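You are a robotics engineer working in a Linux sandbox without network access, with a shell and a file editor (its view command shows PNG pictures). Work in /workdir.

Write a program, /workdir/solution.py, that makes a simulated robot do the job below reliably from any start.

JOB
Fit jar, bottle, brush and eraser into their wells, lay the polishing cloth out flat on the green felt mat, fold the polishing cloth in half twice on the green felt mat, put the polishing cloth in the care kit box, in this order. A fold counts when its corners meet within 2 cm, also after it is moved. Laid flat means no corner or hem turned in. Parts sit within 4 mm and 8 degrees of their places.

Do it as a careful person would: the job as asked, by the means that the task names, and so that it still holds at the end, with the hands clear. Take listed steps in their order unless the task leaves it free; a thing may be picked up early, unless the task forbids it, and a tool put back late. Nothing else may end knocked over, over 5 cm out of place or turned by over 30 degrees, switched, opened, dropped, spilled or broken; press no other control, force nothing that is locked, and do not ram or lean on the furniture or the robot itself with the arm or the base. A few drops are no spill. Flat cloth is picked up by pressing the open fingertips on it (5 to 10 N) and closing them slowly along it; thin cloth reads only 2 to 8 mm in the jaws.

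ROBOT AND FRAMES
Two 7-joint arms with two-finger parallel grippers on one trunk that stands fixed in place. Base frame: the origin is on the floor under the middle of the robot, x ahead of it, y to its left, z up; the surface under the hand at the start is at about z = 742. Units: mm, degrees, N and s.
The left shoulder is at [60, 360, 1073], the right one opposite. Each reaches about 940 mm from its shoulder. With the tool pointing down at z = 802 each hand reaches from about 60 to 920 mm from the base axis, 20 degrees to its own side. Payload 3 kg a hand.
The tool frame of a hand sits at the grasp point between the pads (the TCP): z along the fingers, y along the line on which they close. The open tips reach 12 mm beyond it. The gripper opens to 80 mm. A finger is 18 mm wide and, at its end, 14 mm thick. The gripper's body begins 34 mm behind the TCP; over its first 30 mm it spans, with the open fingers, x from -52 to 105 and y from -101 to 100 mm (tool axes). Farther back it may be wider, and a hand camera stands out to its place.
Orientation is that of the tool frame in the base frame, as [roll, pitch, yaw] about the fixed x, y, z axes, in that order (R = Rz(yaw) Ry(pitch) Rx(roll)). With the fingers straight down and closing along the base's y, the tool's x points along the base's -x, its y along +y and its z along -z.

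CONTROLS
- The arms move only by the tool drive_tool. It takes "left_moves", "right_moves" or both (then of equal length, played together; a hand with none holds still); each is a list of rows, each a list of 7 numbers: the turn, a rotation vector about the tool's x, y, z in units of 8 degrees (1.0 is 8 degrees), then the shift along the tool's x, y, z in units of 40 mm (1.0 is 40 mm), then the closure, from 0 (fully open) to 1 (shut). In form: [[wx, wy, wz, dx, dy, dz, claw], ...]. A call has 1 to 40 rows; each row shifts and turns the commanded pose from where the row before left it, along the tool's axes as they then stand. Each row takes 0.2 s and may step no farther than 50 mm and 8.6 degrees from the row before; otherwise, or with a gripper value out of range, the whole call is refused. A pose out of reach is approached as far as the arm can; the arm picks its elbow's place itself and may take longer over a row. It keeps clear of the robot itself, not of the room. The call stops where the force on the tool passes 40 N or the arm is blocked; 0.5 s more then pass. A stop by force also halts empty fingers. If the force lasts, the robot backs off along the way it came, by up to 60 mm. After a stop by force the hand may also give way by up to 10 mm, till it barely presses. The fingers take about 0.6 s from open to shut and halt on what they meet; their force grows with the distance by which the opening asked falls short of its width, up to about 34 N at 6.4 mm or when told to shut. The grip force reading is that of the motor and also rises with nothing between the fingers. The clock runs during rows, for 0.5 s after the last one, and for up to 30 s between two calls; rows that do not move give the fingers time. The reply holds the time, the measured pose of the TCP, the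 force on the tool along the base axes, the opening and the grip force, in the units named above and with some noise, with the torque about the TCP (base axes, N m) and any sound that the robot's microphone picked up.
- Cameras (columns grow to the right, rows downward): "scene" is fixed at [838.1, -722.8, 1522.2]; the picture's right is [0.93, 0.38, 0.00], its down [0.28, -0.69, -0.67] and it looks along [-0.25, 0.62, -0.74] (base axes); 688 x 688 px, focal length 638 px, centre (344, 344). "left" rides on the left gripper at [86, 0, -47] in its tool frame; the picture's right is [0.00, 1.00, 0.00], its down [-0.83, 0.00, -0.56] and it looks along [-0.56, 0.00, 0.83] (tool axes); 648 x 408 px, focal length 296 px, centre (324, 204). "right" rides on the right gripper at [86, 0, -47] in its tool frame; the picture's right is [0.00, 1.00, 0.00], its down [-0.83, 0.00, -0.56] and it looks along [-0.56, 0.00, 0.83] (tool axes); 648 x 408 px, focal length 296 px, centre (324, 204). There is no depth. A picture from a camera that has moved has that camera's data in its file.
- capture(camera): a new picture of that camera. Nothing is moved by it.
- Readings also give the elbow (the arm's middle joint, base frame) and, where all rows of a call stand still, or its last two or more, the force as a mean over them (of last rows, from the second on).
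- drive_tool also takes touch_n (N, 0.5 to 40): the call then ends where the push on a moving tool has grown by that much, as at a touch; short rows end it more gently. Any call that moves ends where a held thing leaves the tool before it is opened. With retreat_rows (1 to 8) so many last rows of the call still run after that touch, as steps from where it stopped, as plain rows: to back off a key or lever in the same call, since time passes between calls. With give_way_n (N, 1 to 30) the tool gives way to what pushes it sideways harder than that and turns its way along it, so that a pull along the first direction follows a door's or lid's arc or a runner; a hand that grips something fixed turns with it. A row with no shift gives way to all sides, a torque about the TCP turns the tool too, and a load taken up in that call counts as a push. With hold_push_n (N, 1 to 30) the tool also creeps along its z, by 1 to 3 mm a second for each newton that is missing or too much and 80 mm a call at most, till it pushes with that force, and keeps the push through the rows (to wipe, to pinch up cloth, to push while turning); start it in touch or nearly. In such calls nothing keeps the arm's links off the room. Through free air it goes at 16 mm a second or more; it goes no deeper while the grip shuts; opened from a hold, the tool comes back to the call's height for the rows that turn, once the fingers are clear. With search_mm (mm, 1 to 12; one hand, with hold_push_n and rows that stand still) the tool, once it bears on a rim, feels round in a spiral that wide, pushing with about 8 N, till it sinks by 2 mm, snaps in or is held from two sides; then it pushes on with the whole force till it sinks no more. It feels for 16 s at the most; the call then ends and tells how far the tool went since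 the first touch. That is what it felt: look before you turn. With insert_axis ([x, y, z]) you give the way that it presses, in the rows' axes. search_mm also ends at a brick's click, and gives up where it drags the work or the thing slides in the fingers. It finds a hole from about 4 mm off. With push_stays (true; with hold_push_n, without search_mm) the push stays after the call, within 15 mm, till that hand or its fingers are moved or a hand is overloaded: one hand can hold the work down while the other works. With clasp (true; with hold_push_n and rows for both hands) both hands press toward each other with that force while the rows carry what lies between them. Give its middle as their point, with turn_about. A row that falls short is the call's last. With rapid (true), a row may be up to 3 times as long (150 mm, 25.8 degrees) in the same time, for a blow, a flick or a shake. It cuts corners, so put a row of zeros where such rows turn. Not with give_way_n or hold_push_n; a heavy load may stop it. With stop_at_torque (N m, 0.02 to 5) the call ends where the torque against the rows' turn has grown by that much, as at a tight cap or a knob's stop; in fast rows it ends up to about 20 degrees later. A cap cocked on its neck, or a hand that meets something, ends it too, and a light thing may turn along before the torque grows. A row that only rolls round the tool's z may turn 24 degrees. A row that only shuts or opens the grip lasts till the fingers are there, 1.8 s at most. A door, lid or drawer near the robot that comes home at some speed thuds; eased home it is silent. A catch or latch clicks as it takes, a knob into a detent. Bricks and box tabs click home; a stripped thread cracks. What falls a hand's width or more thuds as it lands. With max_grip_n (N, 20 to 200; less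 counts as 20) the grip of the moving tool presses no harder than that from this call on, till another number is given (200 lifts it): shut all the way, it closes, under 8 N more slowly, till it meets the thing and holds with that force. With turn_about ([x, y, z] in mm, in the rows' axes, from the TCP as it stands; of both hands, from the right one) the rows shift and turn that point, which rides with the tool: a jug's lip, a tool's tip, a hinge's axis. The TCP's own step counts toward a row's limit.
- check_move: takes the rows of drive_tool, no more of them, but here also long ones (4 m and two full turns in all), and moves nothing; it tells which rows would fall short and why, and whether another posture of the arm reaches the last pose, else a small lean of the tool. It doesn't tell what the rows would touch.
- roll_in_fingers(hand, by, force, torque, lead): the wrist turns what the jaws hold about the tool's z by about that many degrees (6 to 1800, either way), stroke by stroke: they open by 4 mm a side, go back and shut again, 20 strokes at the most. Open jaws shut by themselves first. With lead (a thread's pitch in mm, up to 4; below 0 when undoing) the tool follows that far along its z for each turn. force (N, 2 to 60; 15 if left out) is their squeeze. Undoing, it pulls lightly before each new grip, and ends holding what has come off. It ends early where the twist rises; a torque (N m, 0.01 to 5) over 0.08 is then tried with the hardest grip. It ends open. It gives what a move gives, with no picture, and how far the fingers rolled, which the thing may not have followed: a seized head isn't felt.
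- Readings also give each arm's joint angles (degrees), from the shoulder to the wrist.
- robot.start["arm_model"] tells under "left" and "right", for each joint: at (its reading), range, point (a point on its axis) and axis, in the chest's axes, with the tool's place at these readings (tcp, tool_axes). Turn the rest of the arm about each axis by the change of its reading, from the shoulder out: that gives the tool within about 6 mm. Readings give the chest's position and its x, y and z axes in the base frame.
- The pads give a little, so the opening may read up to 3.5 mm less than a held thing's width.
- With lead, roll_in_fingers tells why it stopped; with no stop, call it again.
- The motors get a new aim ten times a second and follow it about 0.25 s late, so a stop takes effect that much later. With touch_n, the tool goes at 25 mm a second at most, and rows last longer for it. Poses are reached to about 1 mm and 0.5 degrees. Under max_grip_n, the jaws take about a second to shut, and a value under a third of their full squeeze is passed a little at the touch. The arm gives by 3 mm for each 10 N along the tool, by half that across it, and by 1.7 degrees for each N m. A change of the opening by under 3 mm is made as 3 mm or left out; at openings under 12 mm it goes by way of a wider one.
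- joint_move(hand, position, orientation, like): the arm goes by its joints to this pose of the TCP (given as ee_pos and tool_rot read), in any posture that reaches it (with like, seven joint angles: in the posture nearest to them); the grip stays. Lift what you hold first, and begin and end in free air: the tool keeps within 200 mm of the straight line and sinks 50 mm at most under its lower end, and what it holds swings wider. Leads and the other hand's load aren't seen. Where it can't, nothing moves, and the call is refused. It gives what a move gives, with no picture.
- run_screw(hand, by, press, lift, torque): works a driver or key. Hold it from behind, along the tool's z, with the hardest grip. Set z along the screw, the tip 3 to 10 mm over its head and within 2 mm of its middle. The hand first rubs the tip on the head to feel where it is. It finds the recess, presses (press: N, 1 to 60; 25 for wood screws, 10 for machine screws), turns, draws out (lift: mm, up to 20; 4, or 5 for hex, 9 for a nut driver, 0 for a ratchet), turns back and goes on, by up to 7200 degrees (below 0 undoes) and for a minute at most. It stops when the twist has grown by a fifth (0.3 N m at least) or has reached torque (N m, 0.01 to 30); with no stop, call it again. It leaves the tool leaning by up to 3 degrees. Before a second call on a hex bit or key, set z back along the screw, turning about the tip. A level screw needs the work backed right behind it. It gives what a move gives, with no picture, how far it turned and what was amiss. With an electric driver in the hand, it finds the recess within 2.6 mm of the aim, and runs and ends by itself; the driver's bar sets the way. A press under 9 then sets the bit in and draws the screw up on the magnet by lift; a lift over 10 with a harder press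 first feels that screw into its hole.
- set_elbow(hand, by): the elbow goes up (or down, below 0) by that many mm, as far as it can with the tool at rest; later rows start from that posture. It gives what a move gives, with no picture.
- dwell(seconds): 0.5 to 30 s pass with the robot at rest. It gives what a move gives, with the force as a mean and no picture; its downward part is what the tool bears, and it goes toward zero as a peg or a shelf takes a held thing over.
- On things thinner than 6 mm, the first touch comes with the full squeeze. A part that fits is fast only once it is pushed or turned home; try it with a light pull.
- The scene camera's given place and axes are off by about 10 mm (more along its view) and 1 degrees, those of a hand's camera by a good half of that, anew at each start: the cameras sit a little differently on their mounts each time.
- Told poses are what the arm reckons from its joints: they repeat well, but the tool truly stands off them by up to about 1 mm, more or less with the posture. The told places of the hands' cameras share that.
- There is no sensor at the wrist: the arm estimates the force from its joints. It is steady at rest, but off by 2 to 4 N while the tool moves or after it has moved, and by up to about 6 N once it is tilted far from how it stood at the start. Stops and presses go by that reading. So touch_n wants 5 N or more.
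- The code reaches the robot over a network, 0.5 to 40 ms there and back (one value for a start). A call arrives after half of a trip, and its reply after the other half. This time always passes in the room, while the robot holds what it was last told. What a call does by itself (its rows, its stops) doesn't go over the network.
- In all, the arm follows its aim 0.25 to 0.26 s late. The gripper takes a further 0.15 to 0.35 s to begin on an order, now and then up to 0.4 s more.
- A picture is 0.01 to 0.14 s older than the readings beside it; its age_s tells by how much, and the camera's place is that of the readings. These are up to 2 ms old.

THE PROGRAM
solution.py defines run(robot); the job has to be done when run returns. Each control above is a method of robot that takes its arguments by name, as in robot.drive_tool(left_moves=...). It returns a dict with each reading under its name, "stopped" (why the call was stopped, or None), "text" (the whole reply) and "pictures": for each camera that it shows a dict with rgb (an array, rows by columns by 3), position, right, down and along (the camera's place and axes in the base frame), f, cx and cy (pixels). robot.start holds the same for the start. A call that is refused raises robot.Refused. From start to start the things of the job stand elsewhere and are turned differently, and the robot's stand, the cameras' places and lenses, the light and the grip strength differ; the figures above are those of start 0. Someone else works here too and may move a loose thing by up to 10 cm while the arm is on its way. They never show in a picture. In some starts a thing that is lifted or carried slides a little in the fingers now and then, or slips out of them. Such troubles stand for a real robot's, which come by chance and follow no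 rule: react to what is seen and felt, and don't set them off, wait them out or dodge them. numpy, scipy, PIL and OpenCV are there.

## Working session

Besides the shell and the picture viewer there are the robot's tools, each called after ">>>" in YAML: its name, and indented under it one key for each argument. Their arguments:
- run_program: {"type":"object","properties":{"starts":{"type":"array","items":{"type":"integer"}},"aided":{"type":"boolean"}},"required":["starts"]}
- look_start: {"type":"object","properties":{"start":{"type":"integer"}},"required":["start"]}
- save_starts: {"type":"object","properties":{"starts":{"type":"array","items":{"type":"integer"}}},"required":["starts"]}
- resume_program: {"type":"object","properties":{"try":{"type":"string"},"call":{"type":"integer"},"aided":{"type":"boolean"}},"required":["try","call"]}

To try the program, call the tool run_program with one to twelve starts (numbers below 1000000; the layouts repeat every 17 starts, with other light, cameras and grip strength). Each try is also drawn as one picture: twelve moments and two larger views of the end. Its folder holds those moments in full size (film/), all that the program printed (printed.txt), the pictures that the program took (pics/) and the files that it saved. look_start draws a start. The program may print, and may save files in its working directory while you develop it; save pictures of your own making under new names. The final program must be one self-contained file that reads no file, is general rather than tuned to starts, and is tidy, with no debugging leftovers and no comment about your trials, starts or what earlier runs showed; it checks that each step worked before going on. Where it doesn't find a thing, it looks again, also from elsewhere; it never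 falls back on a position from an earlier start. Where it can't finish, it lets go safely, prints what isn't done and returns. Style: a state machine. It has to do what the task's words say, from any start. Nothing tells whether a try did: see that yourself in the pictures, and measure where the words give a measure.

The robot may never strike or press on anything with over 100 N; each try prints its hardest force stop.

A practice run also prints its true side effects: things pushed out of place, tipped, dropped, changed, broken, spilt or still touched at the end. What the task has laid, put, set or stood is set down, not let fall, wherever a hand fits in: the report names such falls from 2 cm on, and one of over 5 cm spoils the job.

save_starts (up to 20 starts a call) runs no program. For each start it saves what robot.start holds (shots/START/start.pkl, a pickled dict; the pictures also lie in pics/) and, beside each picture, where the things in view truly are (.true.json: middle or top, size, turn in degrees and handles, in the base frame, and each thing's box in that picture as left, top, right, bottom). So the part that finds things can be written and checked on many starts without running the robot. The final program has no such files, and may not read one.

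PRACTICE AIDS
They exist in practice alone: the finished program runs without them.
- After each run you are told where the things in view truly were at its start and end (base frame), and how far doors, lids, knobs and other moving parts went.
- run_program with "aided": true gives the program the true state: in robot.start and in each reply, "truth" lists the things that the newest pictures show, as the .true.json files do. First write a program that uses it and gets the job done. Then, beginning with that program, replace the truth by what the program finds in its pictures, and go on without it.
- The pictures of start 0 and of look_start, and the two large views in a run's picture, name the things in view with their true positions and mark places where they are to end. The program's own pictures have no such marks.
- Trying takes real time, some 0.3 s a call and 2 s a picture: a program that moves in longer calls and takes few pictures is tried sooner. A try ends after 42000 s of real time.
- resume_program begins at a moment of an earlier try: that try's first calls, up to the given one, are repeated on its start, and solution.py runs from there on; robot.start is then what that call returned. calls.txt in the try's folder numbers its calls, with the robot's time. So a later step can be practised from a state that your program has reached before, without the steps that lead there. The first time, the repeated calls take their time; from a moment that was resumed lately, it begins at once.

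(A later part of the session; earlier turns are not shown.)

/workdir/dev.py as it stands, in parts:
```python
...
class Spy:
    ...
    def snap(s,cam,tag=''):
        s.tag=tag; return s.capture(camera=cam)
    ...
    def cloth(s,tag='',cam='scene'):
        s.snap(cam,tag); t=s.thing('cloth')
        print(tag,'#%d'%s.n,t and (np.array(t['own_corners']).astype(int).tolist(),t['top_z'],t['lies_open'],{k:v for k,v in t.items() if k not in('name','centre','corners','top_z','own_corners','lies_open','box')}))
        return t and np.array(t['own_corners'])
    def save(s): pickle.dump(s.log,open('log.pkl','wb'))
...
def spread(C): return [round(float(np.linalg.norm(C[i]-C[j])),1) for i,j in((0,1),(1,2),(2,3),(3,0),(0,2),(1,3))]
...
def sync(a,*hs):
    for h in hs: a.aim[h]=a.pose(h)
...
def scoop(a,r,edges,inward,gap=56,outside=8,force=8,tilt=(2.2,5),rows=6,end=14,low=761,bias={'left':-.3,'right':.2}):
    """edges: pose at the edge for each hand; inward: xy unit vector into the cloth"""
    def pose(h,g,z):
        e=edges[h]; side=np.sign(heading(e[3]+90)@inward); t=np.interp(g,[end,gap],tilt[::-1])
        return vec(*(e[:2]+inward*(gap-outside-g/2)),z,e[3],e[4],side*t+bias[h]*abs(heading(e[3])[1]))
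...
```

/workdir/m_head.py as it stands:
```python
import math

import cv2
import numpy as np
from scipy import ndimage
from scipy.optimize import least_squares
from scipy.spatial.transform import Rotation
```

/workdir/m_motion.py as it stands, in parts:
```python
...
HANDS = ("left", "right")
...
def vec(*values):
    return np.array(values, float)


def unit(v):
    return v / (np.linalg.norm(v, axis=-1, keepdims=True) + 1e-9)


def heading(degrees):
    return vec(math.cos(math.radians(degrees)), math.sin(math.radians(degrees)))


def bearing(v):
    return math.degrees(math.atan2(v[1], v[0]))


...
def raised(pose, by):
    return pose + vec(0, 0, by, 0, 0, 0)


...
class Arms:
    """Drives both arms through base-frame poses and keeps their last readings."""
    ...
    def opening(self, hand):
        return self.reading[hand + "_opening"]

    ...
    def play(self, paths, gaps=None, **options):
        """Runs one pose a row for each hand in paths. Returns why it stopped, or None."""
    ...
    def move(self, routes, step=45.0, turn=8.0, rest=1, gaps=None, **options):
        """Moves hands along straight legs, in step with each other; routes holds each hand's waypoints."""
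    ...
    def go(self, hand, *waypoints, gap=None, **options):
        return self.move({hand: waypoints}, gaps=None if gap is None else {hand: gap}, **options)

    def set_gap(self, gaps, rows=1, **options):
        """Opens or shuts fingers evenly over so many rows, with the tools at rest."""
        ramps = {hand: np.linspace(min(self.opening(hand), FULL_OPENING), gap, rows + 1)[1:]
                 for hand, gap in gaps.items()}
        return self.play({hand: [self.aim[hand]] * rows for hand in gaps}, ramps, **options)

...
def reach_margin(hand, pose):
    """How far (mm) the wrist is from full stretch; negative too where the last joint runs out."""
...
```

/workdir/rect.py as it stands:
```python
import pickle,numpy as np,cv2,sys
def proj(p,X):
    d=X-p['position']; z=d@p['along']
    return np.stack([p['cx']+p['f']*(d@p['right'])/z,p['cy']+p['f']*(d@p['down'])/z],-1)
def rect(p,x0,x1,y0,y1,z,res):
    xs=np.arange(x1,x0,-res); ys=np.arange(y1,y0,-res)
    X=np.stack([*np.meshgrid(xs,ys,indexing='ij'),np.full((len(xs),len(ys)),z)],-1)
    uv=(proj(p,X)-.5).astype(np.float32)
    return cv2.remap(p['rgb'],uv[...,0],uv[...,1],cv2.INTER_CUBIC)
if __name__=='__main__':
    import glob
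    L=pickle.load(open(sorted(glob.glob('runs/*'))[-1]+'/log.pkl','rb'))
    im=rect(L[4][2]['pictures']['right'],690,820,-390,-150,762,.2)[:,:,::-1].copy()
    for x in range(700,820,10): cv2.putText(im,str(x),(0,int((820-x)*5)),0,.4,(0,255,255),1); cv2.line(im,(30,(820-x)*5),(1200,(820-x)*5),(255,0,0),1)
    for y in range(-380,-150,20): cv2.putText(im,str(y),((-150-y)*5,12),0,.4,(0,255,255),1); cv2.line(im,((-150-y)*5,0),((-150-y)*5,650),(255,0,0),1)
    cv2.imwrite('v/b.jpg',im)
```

```bash
cd /workdir; python3 vw.py - 4 0.65 2 3 4 5 6 7 8 9 10 11 12 13 14 15 16; cat $(ls -d runs/* | tail -1)/trace.txt | grep -v pic | cut -c1-400 | head -8
```

```text
#2 t=276.2 real 6 n=7   | l [812.0, 45.6, 790.5] [-177.8, 19.8, 87.5] F[1.2, -1.1, 0.6] T[0.13, 0.03, -0.08] o55.8 g0 | r [809.6, -58.5, 789.6] [177.5, 20.3, -92.1] F[1.8, -0.7, 0.9] T[0.14, 0.16, 0.08] o55.8 g0
#3 t=276.9 real 2 n=3   | l [812.0, 45.3, 791.0] [-177.9, 19.9, 87.5] F[1.0, -1.3, -0.1] T[0.15, 0.03, -0.07] o55.8 g0 | r [810.0, -59.7, 776.1] [177.6, 20.3, -92.1] F[2.4, -2.1, 0.7] T[0.22, 0.26, 0.05] o55.8 g0 left hand out of reach, approached as far as the arm can: row 1 (row 1: the arm is stretched; short by 14.0 mm and 0.0 degrees)
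#4 t=277.8 real 2 n=4 {'hold_push_n': 8}  | l [810.7, 43.5, 784.6] [-177.8, 19.9, 87.5] F[0.5, -1.3, 0.1] T[0.18, 0.03, 0.1] o55.8 g0 | r [809.3, -57.5, 771.4] [177.6, 20.3, -92.2] F[2.6, -2.0, 0.0] T[0.31, 0.3, 0.06] o55.8 g0 left hand out of reach, approached as far as the arm can: row 2 (row 2: the arm is stretched; short by 0.0 mm and 0.0 degrees)
#7 t=278.8 real 6 n=6 {'hold_push_n': 8}  | l [808.1, 44.5, 782.6] [-176.9, 20.1, 87.8] F[0.8, -1.3, -0.4] T[0.21, 0.01, 0.14] o41.8 g0 | r [802.7, -59.3, 769.8] [176.7, 20.1, -92.0] F[1.8, -2.2, -0.5] T[0.41, 0.22, -0.09] o41.8 g0 left hand out of reach, approached as far as the arm can: row 2 (row 2: the arm is stretched; short by 4.0 mm and 0.0 degrees)
#10 t=280.4 real 7 n=2 {'hold_push_n': 8}  | l [806.8, 43.1, 777.3] [-176.9, 20.1, 87.8] F[-0.5, -1.9, -1.4] T[0.17, -0.16, 0.22] o0.0 g32 | r [802.9, -57.4, 764.0] [176.7, 20.1, -92.0] F[2.5, -1.3, 0.6] T[0.32, 0.28, 0.06] o0.0 g33 left hand out of reach, approached as far as the arm can: row 2 (row 2: the arm is stretched; short by 0.0 mm and 0.0 degrees)
#14 t=281.9 real 4 n=3   | l [790.5, 43.5, 799.6] [-179.9, 20.3, 87.7] F[0.4, 0.1, -0.7] T[0.07, -0.01, 0.03] o0.0 g34 | r [786.0, -57.0, 800.2] [179.9, 19.9, -92.4] F[1.3, -0.5, -0.2] T[0.25, 0.3, -0.04] o0.0 g33
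#16 t=284.4 real 7 n=6   | l [705.4, 46.1, 854.5] [-180.0, 19.8, 87.8] F[0.9, 0.2, -1.6] T[-0.01, 0.05, 0.1] o0.0 g33 | r [700.2, -52.8, 855.0] [179.8, 19.9, -92.4] F[1.7, -2.7, -1.4] T[0.57, 0.2, 0.03] o0.0 g33
#20 t=287.2 real 7 n=11   | l [595.7, 50.3, 774.6] [179.9, 19.9, 87.8] F[1.4, -1.4, 0.9] T[0.19, 0.16, 0.28] o0.0 g34 | r [590.6, -47.8, 775.7] [179.8, 20.0, -92.4] F[2.2, -1.7, 1.0] T[0.35, 0.24, 0.05] o0.0 g33
```

View /workdir/v/a.jpg

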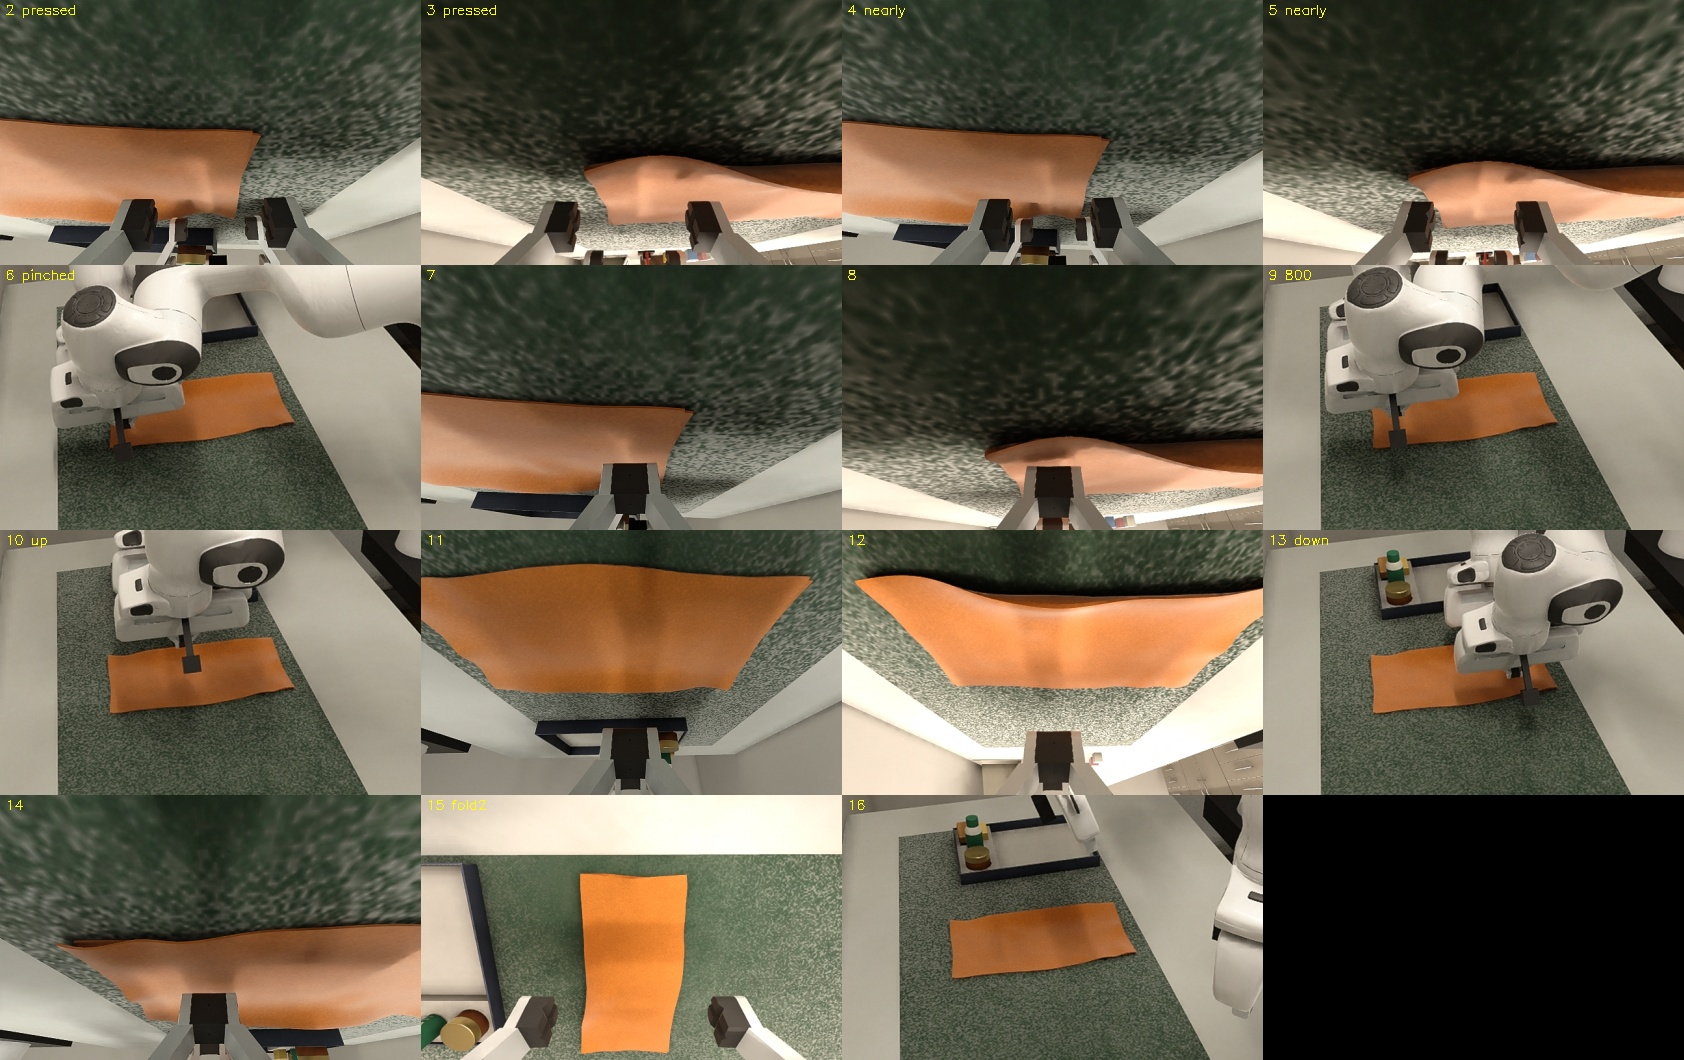

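```bash
cd /workdir; python3 - <<'E'
exec(open('m_head.py').read()); exec(open('m_motion.py').read())
for x in (760,780,800,812): print(x,[round(reach_margin('left',vec(x,45,z,-92,20,r)),0) for z,r in((790,-2),(760,0),(770,0),(770,10),(770,-15))])
E
cat > solution.py <<'E'
exec(open('/workdir/dev.py').read())
def run(robot):
    r=Spy(robot); a=Arms(r)
    try:
        C=r.cloth('0')[:,:2]
        L=(C[0]+C[3])/2; R=(C[1]+C[2])/2; u=unit(L-R); d=vec(-u[1],u[0]); yaw=bearing(u)-90; n=np.linalg.norm(L-R); u=-u
        P={'left':vec(*(L+d*20),0,yaw-180,20,0),'right':vec(*(L+d*125),0,yaw,20,0)}
        scoop(a,r,P,u); r.cloth('pinched'); r.snap('left'); r.snap('right')
        if min(a.opening(h) for h in HANDS)<.5: return
        Q={h:vec(*a.pose(h)[:3],*P[h][3:]) for h in HANDS}
        def both(*pts,**k): a.move({h:[vec(*(Q[h][:2]+u*(s-48)),z,*P[h][3:]) for s,z in pts] for h in HANDS},**k)
        both((65,800),step=20); sync(a,*HANDS); r.cloth('800')
        both((100,840),(150,855),step=20,rest=0); r.cloth('up'); r.snap('left'); r.snap('right')
        both((200,835),(n-60,795),(n-45,775),step=15,rest=0); r.cloth('down'); r.snap('left')
        a.set_gap({h:40 for h in HANDS},rows=1); both((n-30,820),step=20)
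        a.move({'left':[vec(500,400,950,-45,0,0)],'right':[vec(680,-80,900,80,10,0)]},gaps={'left':80,'right':80})
        a.go('right',vec(700,0,950,0,-20,0),gap=80); print(spread(r.cloth('fold2','right'))); r.snap('scene')
    finally: r.save()
E
```

```text
760 [np.float64(37.0), np.float64(38.0), np.float64(40.0), np.float64(67.0), np.float64(-10.0)]
780 [np.float64(18.0), np.float64(19.0), np.float64(21.0), np.float64(48.0), np.float64(-29.0)]
800 [np.float64(-1.0), np.float64(1.0), np.float64(2.0), np.float64(30.0), np.float64(-48.0)]
812 [np.float64(-12.0), np.float64(-11.0), np.float64(-9.0), np.float64(19.0), np.float64(-59.0)]
```

>>> resume_program:
  try: "022_start10"
  call: 191
  aided: true

```text
start 10: the program ran to its end; ended at 299 s after 29 calls; force stops 1, the hardest at 52 N; side effects: none; picture: runs/026_start10/film.png
truly, at the start (base frame, mm): shoe cream jar middle [737.0, -102.0, 763.0], turned 55.0 degrees; sole wash bottle middle [649.0, -152.0, 788.0], turned -33.0 degrees; polish brush middle [583.0, -143.0, 760.0], turned -86.0 degrees; suede eraser middle [587.0, -61.0, 758.0], turned -165.0 degrees; polishing cloth middle [727.0, 243.0, 753.0], its own corners [[623.0, 332.0, 744.0], [550.0, 220.0, 743.0], [834.0, 187.0, 743.0], [899.0, 280.0, 749.0]], 39% lying open; green felt mat top [710.0, -15.0, 742.0], turned 90.0 degrees; care kit box top [616.0, -320.0, 746.0], turned -90.0 degrees; care kit box middle [655.0, -320.0, 755.0], turned -90.0 degrees
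truly, at the end (base frame, mm): shoe cream jar middle [758.0, -256.0, 771.0], turned 28.0 degrees; sole wash bottle middle [757.0, -312.0, 796.0], turned -44.0 degrees; polish brush middle [775.0, -378.0, 768.0], turned -90.0 degrees; suede eraser middle [734.0, -379.0, 766.0], turned -90.0 degrees; polishing cloth middle [763.0, -8.0, 750.0], its own corners [[789.0, 70.0, 772.0], [830.0, 63.0, 745.0], [825.0, 65.0, 745.0], [766.0, 65.0, 768.0]], 25% lying open; green felt mat top [710.0, -15.0, 742.0], turned 90.0 degrees; care kit box top [616.0, -321.0, 746.0], turned -90.0 degrees; sale header middle [780.0, 560.0, 781.0], turned -90.0 degrees; care kit box middle [655.0, -321.0, 755.0], turned -90.0 degrees
0 #1 ([[533, 75, 743], [837, 62, 745], [832, 66, 746], [527, 77, 745]], 763.0, 0.51, {})
nearly #9 ([[568, 68, 753], [832, 59, 745], [827, 63, 745], [566, 74, 750]], 767.0, 0.46, {})
nearly #10 ([[568, 68, 753], [832, 59, 745], [827, 63, 745], [566, 74, 750]], 767.0, 0.46, {})
scoop {'left': (4.6, 42.8, [569.9, 52.2, 758.6, -92.3, 20.1, 4.9]), 'right': (3.2, 42.7, [566.0, -49.2, 758.7, 87.9, 20.2, -4.8])}
pinched #12 ([[570, 67, 754], [833, 59, 745], [827, 63, 745], [569, 73, 751]], 767.0, 0.46, {})
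800 #16 ([[586, 67, 793], [834, 60, 745], [828, 63, 745], [585, 73, 791]], 808.0, 0.44, {})
up #18 ([[673, 64, 849], [831, 62, 745], [825, 65, 745], [672, 70, 847]], 863.0, 0.31, {})
down #22 ([[782, 60, 770], [830, 62, 745], [825, 65, 746], [781, 65, 767]], 784.0, 0.25, {})
fold2 #28 ([[789, 70, 772], [830, 63, 745], [825, 65, 745], [766, 65, 768]], 779.0, 0.25, {})
[49.6, 5.4, 63.3, 23.9, 45.3, 68.0]
```

```bash
cd /workdir; python3 vw.py - 4 0.65 2 3 4 5 6 7 8 9 10 11 12 13 14 15 16; cat $(ls -d runs/* | tail -1)/trace.txt | grep -v pic | cut -c1-400 | head -7
```

```text
#2 t=275.5 real 6 n=7   | l [549.6, 55.4, 790.1] [178.2, 20.2, 87.6] F[1.6, -1.5, -0.5] T[0.25, 0.2, 0.14] o55.8 g0 | r [545.5, -49.5, 789.7] [-178.2, 20.3, -92.3] F[2.9, -0.5, -0.2] T[0.21, 0.42, 0.1] o55.8 g0
#3 t=276.6 real 7 n=3   | l [549.4, 55.3, 763.0] [178.2, 20.2, 87.5] F[-0.6, -0.7, -2.0] T[0.11, -0.15, 0.18] o55.8 g0 | r [545.7, -49.2, 762.3] [-178.2, 20.3, -92.3] F[2.3, -1.5, -0.2] T[0.3, 0.28, 0.09] o55.8 g0
#4 t=278.0 real 13 n=4 {'hold_push_n': 8}  | l [550.6, 52.9, 758.2] [178.0, 20.1, 87.5] F[-4.3, 2.7, 9.6] T[0.1, -0.15, 0.18] o55.8 g0 | r [545.8, -47.6, 757.4] [-178.4, 20.2, -92.2] F[0.4, -5.4, 9.9] T[0.19, 0.45, 0.2] o56.0 g0
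#7 t=279.3 real 13 n=6 {'hold_push_n': 8} stopped in row 4 (right hand): the force on the tool passed its limit at 52 N (the readings are from after the stop); the commanded pose is now the measured one | l [557.9, 54.5, 758.5] [176.9, 19.9, 87.8] F[-2.3, -1.7, 2.3] T[0.06, -0.33, 0.17] o25.8 g0 | r [551.7, -49.0, 758.0] [-177.1, 19.9, -92.4] F[2.4, -1.3, 2.7] T[0.29, 0.27, 0.05] o24.4 g1 stops so
#8 t=280.8 real 18 n=2 {'hold_push_n': 8}  | l [568.8, 52.6, 758.2] [175.0, 20.1, 87.6] F[-6.0, -1.8, 10.4] T[0.03, -0.31, 0.21] o12.4 g5 | r [565.6, -49.4, 758.4] [-175.1, 20.1, -92.2] F[1.2, 0.2, 6.0] T[0.11, 0.3, -0.03] o12.2 g3 stops so far: 1, the hardest at 52 N
#11 t=282.9 real 33 n=2 {'hold_push_n': 8}  | l [569.9, 52.2, 758.6] [175.1, 20.1, 87.7] F[-1.6, -2.0, 10.3] T[0.04, -0.2, 0.1] o4.6 g43 | r [566.0, -49.2, 758.7] [-175.2, 20.2, -92.1] F[0.1, 1.1, 7.6] T[0.21, 0.22, 0.01] o3.2 g43 stops so far: 1, the hardest at 52 N
#15 t=284.4 real 22 n=4   | l [586.0, 52.2, 799.0] [-179.9, 20.0, 87.7] F[1.0, -0.7, -1.6] T[-0.1, 0.08, -0.03] o4.4 g43 | r [582.8, -50.1, 798.6] [-179.9, 20.0, -92.4] F[2.1, 0.2, -0.5] T[0.22, 0.21, -0.11] o2.8 g43 stops so far: 1, the hardest at 52 N
```

View /workdir/v/a.jpg

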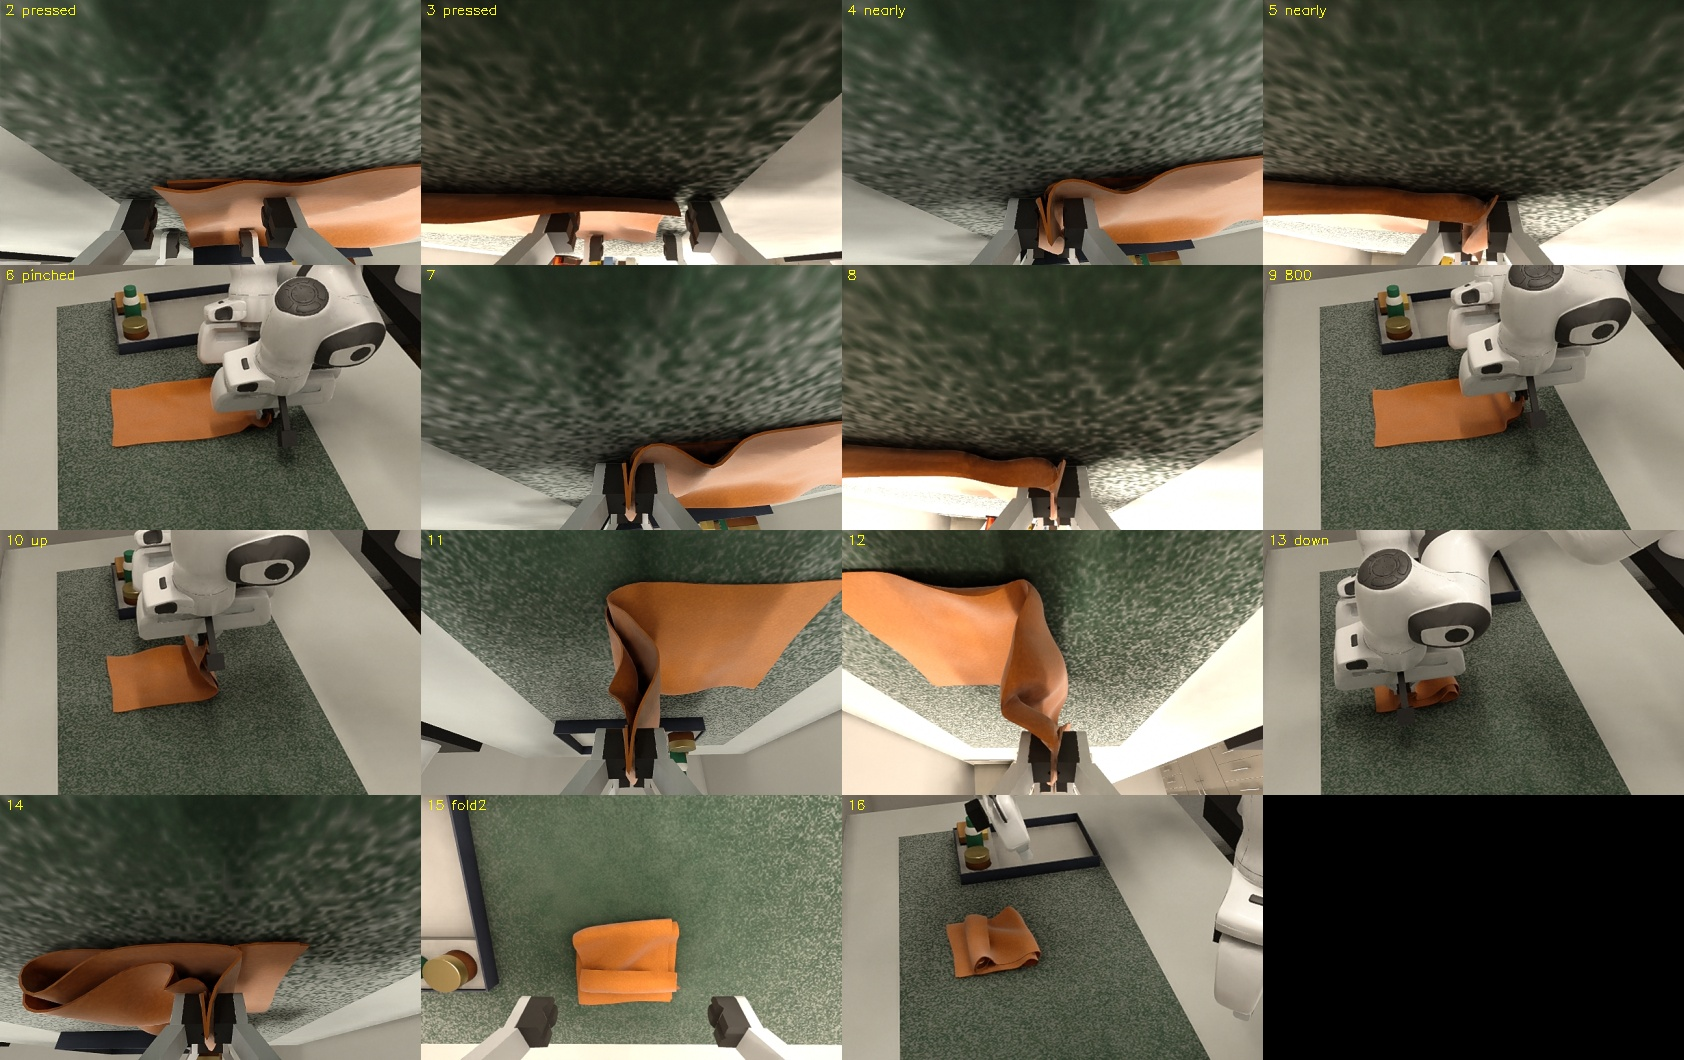

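```bash
cd /workdir; cat >> dev.py <<'E'
def scoop(a,r,edges,inward,inside=44,outside=10,force=7,tilt=3,rows=5,end=16,low=761,bias={'left':-.3,'right':.2}):
    gap=inside+outside
    def pose(h,z):
        e=edges[h]; side=np.sign(heading(e[3]+90)@inward)
        return vec(*(e[:2]+inward*(inside-gap/2)),z,e[3],e[4],side*tilt+bias[h]*abs(heading(e[3])[1]))
    a.move({h:[pose(h,790)] for h in edges},gaps={h:gap for h in edges},step=25)
    a.move({h:[pose(h,low+abs(edges[h][4])*.08)] for h in edges},step=15)
    a.play({h:[a.aim[h]]*4 for h in edges},hold_push_n=force)
    if r: [r.snap(h,'pressed') for h in edges]
    if rows: a.set_gap({h:end for h in edges},rows=rows)
    if r: [r.cloth('nearly',h) for h in edges]
    a.set_gap({h:0 for h in edges})
    print('scoop',{h:(a.opening(h),a.reading[h+'_grip_force'],a.pose(h).round(1).tolist()) for h in edges})
E
cat > solution.py <<'E'
exec(open('/workdir/dev.py').read())
def run(robot):
    r=Spy(robot); a=Arms(r)
    try:
        C=r.cloth('0')[:,:2]
        L=(C[0]+C[3])/2; R=(C[1]+C[2])/2; u=unit(L-R); d=vec(-u[1],u[0]); yaw=bearing(u)-90; n=np.linalg.norm(L-R); u=-u
        P={'left':vec(*(L+d*20),0,yaw-180,20,0),'right':vec(*(L+d*125),0,yaw,20,0)}
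        scoop(a,r,P,u); r.cloth('pinched'); r.snap('left'); r.snap('right')
        if min(a.opening(h) for h in HANDS)<.5: return
        Q={h:vec(*a.pose(h)[:3],*P[h][3:]) for h in HANDS}
        def route(*pts): return {h:[vec(*(Q[h][:2]+u*(s-44)),z,*P[h][3:]) for s,z in pts] for h in HANDS}
        def both(*pts,**k): a.move(route(*pts),**k)
        both((55,795),step=20); sync(a,*HANDS); r.cloth('800')
        both((100,835),(155,845),step=20,rest=0); r.cloth('up'); r.snap('left'); r.snap('right')
        both((210,820),(n-60,790),(n-44,765),step=15,rest=1); r.cloth('down'); r.snap('left'); r.snap('right')
        a.set_gap({h:16 for h in HANDS},rows=1); r.snap('left')
        a.play(route(*[(n-44+s,765+s/8) for s in (6,12,18,24,30)]),{h:[30,44,58,70,80] for h in HANDS}); r.cloth('open','left'); r.snap('right')
        both((n-14,820),step=20)
        a.move({'left':[vec(500,400,950,-45,0,0)],'right':[vec(680,-80,900,80,10,0)]},gaps={'left':80,'right':80})
        a.go('right',vec(700,0,950,0,-20,0),gap=80); print(spread(r.cloth('fold2','right'))); r.snap('scene')
    finally: r.save()
E
```

```text
(no output)
```

>>> resume_program:
  try: "022_start10"
  call: 191
  aided: true

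```text
start 10: the program ran to its end; ended at 300 s after 33 calls; force stops 1, the hardest at 43 N; side effects: none; picture: runs/027_start10/film.png
truly, at the start (base frame, mm): shoe cream jar middle [737.0, -102.0, 763.0], turned 55.0 degrees; sole wash bottle middle [649.0, -152.0, 788.0], turned -33.0 degrees; polish brush middle [583.0, -143.0, 760.0], turned -86.0 degrees; suede eraser middle [587.0, -61.0, 758.0], turned -165.0 degrees; polishing cloth middle [727.0, 243.0, 753.0], its own corners [[623.0, 332.0, 744.0], [550.0, 220.0, 743.0], [834.0, 187.0, 743.0], [899.0, 280.0, 749.0]], 39% lying open; green felt mat top [710.0, -15.0, 742.0], turned 90.0 degrees; care kit box top [616.0, -320.0, 746.0], turned -90.0 degrees; care kit box middle [655.0, -320.0, 755.0], turned -90.0 degrees
truly, at the end (base frame, mm): shoe cream jar middle [758.0, -256.0, 771.0], turned 28.0 degrees; sole wash bottle middle [757.0, -312.0, 796.0], turned -44.0 degrees; polish brush middle [775.0, -378.0, 768.0], turned -90.0 degrees; suede eraser middle [734.0, -379.0, 766.0], turned -90.0 degrees; polishing cloth middle [751.0, -8.0, 749.0], its own corners [[744.0, 61.0, 766.0], [826.0, 58.0, 743.0], [820.0, 61.0, 744.0], [823.0, 65.0, 761.0]], 26% lying open; green felt mat top [710.0, -15.0, 742.0], turned 90.0 degrees; care kit box top [616.0, -321.0, 746.0], turned -90.0 degrees; sale header middle [780.0, 560.0, 781.0], turned -90.0 degrees; care kit box middle [655.0, -321.0, 755.0], turned -90.0 degrees
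0 #1 ([[533, 75, 743], [837, 62, 745], [832, 66, 746], [527, 77, 745]], 763.0, 0.51, {})
nearly #8 ([[528, 72, 743], [834, 63, 745], [830, 67, 746], [525, 74, 745]], 763.0, 0.51, {})
nearly #9 ([[528, 72, 743], [834, 63, 745], [830, 67, 746], [525, 74, 745]], 763.0, 0.51, {})
scoop {'left': (4.0, 41.5, [547.5, 52.8, 759.2, -92.5, 19.5, 2.6]), 'right': (2.8, 43.2, [542.8, -47.3, 759.1, 88.2, 19.9, -2.7])}
pinched #11 ([[548, 68, 754], [820, 58, 745], [814, 61, 745], [547, 73, 749]], 766.0, 0.47, {})
800 #15 ([[559, 68, 790], [819, 58, 745], [813, 62, 745], [558, 73, 784]], 802.0, 0.45, {})
up #17 ([[659, 63, 840], [817, 60, 745], [811, 63, 745], [658, 69, 834]], 851.0, 0.32, {})
down #21 ([[764, 60, 760], [826, 57, 745], [820, 61, 746], [763, 65, 754]], 777.0, 0.23, {})
open #27 ([[749, 60, 767], [826, 58, 743], [820, 61, 744], [823, 65, 761]], 773.0, 0.26, {})
fold2 #32 ([[744, 61, 766], [826, 58, 743], [820, 61, 744], [823, 65, 761]], 774.0, 0.26, {})
[85.2, 6.8, 17.7, 79.3, 79.1, 19.5]
```

```bash
cd /workdir; python3 vw.py - 4 0.65 4 5 7 8 11 12 14 15 16 17 18 19 20; cat $(ls -d runs/* | tail -1)/trace.txt | grep -v pic | cut -c1-400 | sed -n 3,6p
```

```text
#4 t=278.1 real 9 n=4 {'hold_push_n': 7}  | l [547.2, 54.3, 758.3] [177.6, 19.8, 87.8] F[-2.6, 3.8, 7.3] T[0.25, 0.14, 0.12] o54.0 g0 | r [543.0, -48.1, 758.1] [-177.7, 20.1, -92.1] F[1.9, -5.0, 7.4] T[0.23, 0.58, 0.23] o54.0 g0
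#7 t=279.2 real 8 n=5  stopped in row 1 (left hand): the force on the tool passed its limit at 43 N (the readings are from after the stop); the commanded pose is now the measured one | l [547.1, 52.5, 758.2] [177.3, 19.7, 87.4] F[-0.4, -0.7, 0.6] T[0.06, -0.21, 0.13] o45.8 g0 | r [542.5, -47.6, 758.1] [-177.5, 19.9, -91.9] F[2.9, -2.7, 0.2] T[0.34, 0.34, -0.02] o46.8 g0 stops so far: 1, the hardes
#10 t=281.6 real 24 n=1   | l [547.5, 52.8, 759.2] [177.4, 19.5, 87.5] F[-0.7, 0.4, 2.2] T[-0.09, -0.27, 0.16] o4.0 g42 | r [542.8, -47.3, 759.1] [-177.3, 19.9, -91.8] F[4.1, -1.6, 2.9] T[0.28, 0.39, -0.01] o2.8 g43 stops so far: 1, the hardest at 43 N
#14 t=282.9 real 14 n=3   | l [558.5, 52.8, 795.0] [179.9, 19.9, 87.6] F[-0.8, -0.5, -1.9] T[-0.18, -0.15, 0.01] o3.8 g42 | r [554.4, -47.7, 794.7] [-179.9, 19.9, -92.2] F[2.2, -0.8, -0.8] T[0.23, 0.3, -0.07] o2.8 g43 stops so far: 1, the hardest at 43 N
```

View /workdir/v/a.jpg

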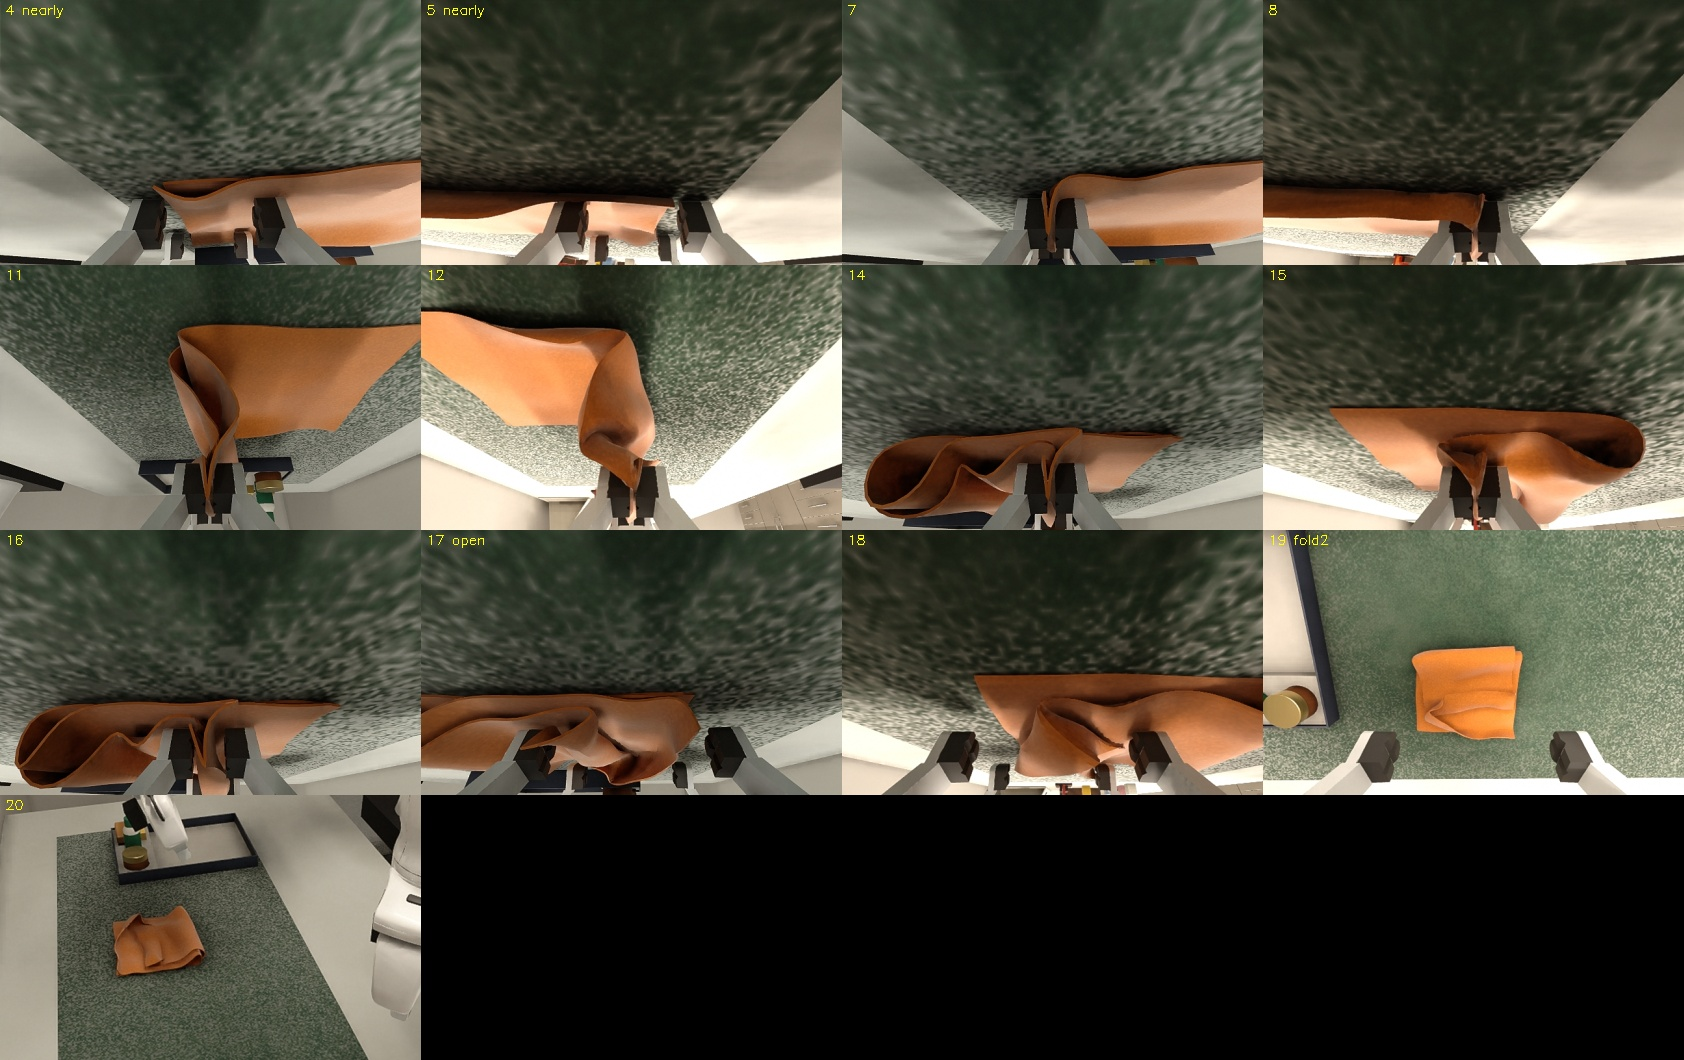

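```bash
cd /workdir; cat >> dev.py <<'E'
def scoop(a,r,edges,inward,inside=30,outside=10,force=4,tilt=3,low=761,ease=0):
    gap=inside+outside
    def pose(h,z):
        e=edges[h]; side=np.sign(heading(e[3]+90)@inward)
        return vec(*(e[:2]+inward*(inside-gap/2)),z,e[3],e[4],side*tilt)
    a.move({h:[pose(h,790)] for h in edges},gaps={h:gap for h in edges},step=25)
    a.move({h:[pose(h,low+abs(edges[h][4])*.08)] for h in edges},step=15)
    a.play({h:[a.aim[h]]*5 for h in edges},hold_push_n=force)
    a.move({h:[raised(a.aim[h],.3*force+ease)] for h in edges})
    if r: [r.snap(h,'pressed') for h in edges]
    a.set_gap({h:0 for h in edges})
    if max(a.opening(h) for h in edges)>9: a.set_gap({h:0 for h in edges})
    print('scoop',{h:(a.opening(h),a.reading[h+'_grip_force'],a.pose(h).round(1).tolist()) for h in edges})
E
cat > solution.py <<'E'
exec(open('/workdir/dev.py').read())
def run(robot):
    r=Spy(robot); a=Arms(r)
    try:
        C=r.cloth('0')[:,:2]
        L=(C[0]+C[3])/2; R=(C[1]+C[2])/2; u=unit(L-R); d=vec(-u[1],u[0]); yaw=bearing(u)-90; n=np.linalg.norm(L-R); u=-u
        P={'left':vec(*(L+d*20),0,yaw-180,20,0),'right':vec(*(L+d*125),0,yaw,20,0)}
        I=30
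        scoop(a,r,P,u,I); r.cloth('pinched'); r.snap('left'); r.snap('right')
        if min(a.opening(h) for h in HANDS)<.5: return
        Q={h:vec(*a.pose(h)[:3],*P[h][3:]) for h in HANDS}
        def route(*pts): return {h:[vec(*(Q[h][:2]+u*(s-I)),z,*P[h][3:]) for s,z in pts] for h in HANDS}
        def both(*pts,**k): a.move(route(*pts),**k)
        both((I+15,795),step=20); sync(a,*HANDS)
        both((100,830),(155,835),step=20,rest=0); r.cloth('up'); r.snap('left'); r.snap('right')
        both((200,810),(n-I-35,775),(n-I-15,767),(n-I,767),step=15,rest=1); r.cloth('down'); r.snap('left'); r.snap('right')
        a.set_gap({h:16 for h in HANDS},rows=1); r.snap('left')
        a.play(route(*[(n-I+s,767+s/8) for s in (5,10,15,20)]),{h:[28,40,50,60] for h in HANDS}); r.cloth('open','left'); r.snap('right')
        both((n-I+20,820),step=20)
        a.move({'left':[vec(500,400,950,-45,0,0)],'right':[vec(680,-80,900,80,10,0)]},gaps={'left':80,'right':80})
        a.go('right',vec(700,0,950,0,-20,0),gap=80); print(spread(r.cloth('fold2','right'))); r.snap('scene')
    finally: r.save()
E
```

```text
(no output)
```

>>> resume_program:
  try: "022_start10"
  call: 191
  aided: true

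```text
start 10: the program ran to its end; ended at 299 s after 30 calls; force stops 0; side effects: none; picture: runs/028_start10/film.png
truly, at the start (base frame, mm): shoe cream jar middle [737.0, -102.0, 763.0], turned 55.0 degrees; sole wash bottle middle [649.0, -152.0, 788.0], turned -33.0 degrees; polish brush middle [583.0, -143.0, 760.0], turned -86.0 degrees; suede eraser middle [587.0, -61.0, 758.0], turned -165.0 degrees; polishing cloth middle [727.0, 243.0, 753.0], its own corners [[623.0, 332.0, 744.0], [550.0, 220.0, 743.0], [834.0, 187.0, 743.0], [899.0, 280.0, 749.0]], 39% lying open; green felt mat top [710.0, -15.0, 742.0], turned 90.0 degrees; care kit box top [616.0, -320.0, 746.0], turned -90.0 degrees; care kit box middle [655.0, -320.0, 755.0], turned -90.0 degrees
truly, at the end (base frame, mm): shoe cream jar middle [758.0, -256.0, 771.0], turned 28.0 degrees; sole wash bottle middle [757.0, -312.0, 796.0], turned -44.0 degrees; polish brush middle [775.0, -378.0, 768.0], turned -90.0 degrees; suede eraser middle [734.0, -379.0, 766.0], turned -90.0 degrees; polishing cloth middle [757.0, -4.0, 748.0], its own corners [[752.0, 54.0, 787.0], [855.0, 58.0, 745.0], [850.0, 61.0, 745.0], [812.0, 47.0, 765.0]], 30% lying open; green felt mat top [710.0, -15.0, 742.0], turned 90.0 degrees; care kit box top [616.0, -321.0, 746.0], turned -90.0 degrees; sale header middle [780.0, 560.0, 781.0], turned -90.0 degrees; care kit box middle [655.0, -321.0, 755.0], turned -90.0 degrees
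0 #1 ([[533, 75, 743], [837, 62, 745], [832, 66, 746], [527, 77, 745]], 763.0, 0.51, {})
scoop {'left': (3.4, 42.7, [541.0, 50.7, 761.9, -92.8, 19.9, 3.6]), 'right': (2.8, 42.9, [535.8, -44.7, 764.5, 88.2, 20.2, -3.5])}
pinched #9 ([[538, 75, 742], [831, 58, 745], [825, 61, 745], [549, 69, 747]], 764.0, 0.49, {})
up #14 ([[608, 9, 747], [831, 58, 745], [825, 61, 745], [665, 65, 813]], 829.0, 0.35, {})
down #18 ([[746, 50, 781], [854, 58, 745], [849, 61, 745], [782, 59, 750]], 781.0, 0.3, {})
open #24 ([[727, 41, 766], [855, 58, 745], [850, 61, 745], [813, 44, 766]], 771.0, 0.3, {})
fold2 #29 ([[752, 54, 787], [855, 58, 745], [850, 61, 745], [812, 47, 765]], 787.0, 0.3, {})
[111.3, 5.8, 45.2, 64.3, 106.9, 48.7]
```

```bash
cd /workdir; python3 vw.py - 4 0.65 5 6 8 9 11 12 13 14 15 16 17; cat $(ls -d runs/* | tail -1)/trace.txt | grep -v pic | cut -c1-400 | sed -n 3,6p
```

```text
#4 t=278.9 real 13 n=5 {'hold_push_n': 4}  | l [540.6, 53.2, 758.5] [176.9, 19.8, 87.6] F[0.7, 0.8, 4.2] T[0.11, 0.18, 0.18] o39.6 g0 | r [535.6, -47.1, 758.1] [-177.1, 20.0, -92.1] F[1.1, -2.0, 3.8] T[0.15, 0.35, 0.01] o39.8 g0
#5 t=279.9 real 8 n=2   | l [540.6, 52.8, 758.6] [176.9, 19.9, 87.6] F[1.4, 0.5, 3.3] T[0.11, 0.17, 0.17] o39.8 g0 | r [535.5, -47.2, 758.2] [-177.1, 20.0, -92.1] F[1.6, -1.4, 0.3] T[0.16, 0.25, -0.02] o39.8 g0
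#8 t=281.1 real 10 n=1   | l [541.0, 50.7, 761.9] [176.4, 19.9, 87.2] F[0.4, -3.3, 9.1] T[-0.09, -0.08, 0.02] o3.4 g43 | r [535.8, -44.7, 764.5] [-176.5, 20.2, -91.8] F[0.0, 2.3, 15.0] T[0.09, 0.12, -0.14] o2.8 g43
#12 t=282.3 real 11 n=3   | l [555.8, 49.1, 793.7] [179.8, 20.0, 87.8] F[0.4, -1.2, -0.1] T[0.03, -0.09, -0.08] o1.8 g43 | r [551.0, -45.2, 795.3] [180.0, 20.1, -92.2] F[1.9, 0.5, -1.4] T[0.3, 0.28, -0.13] o2.2 g43
```

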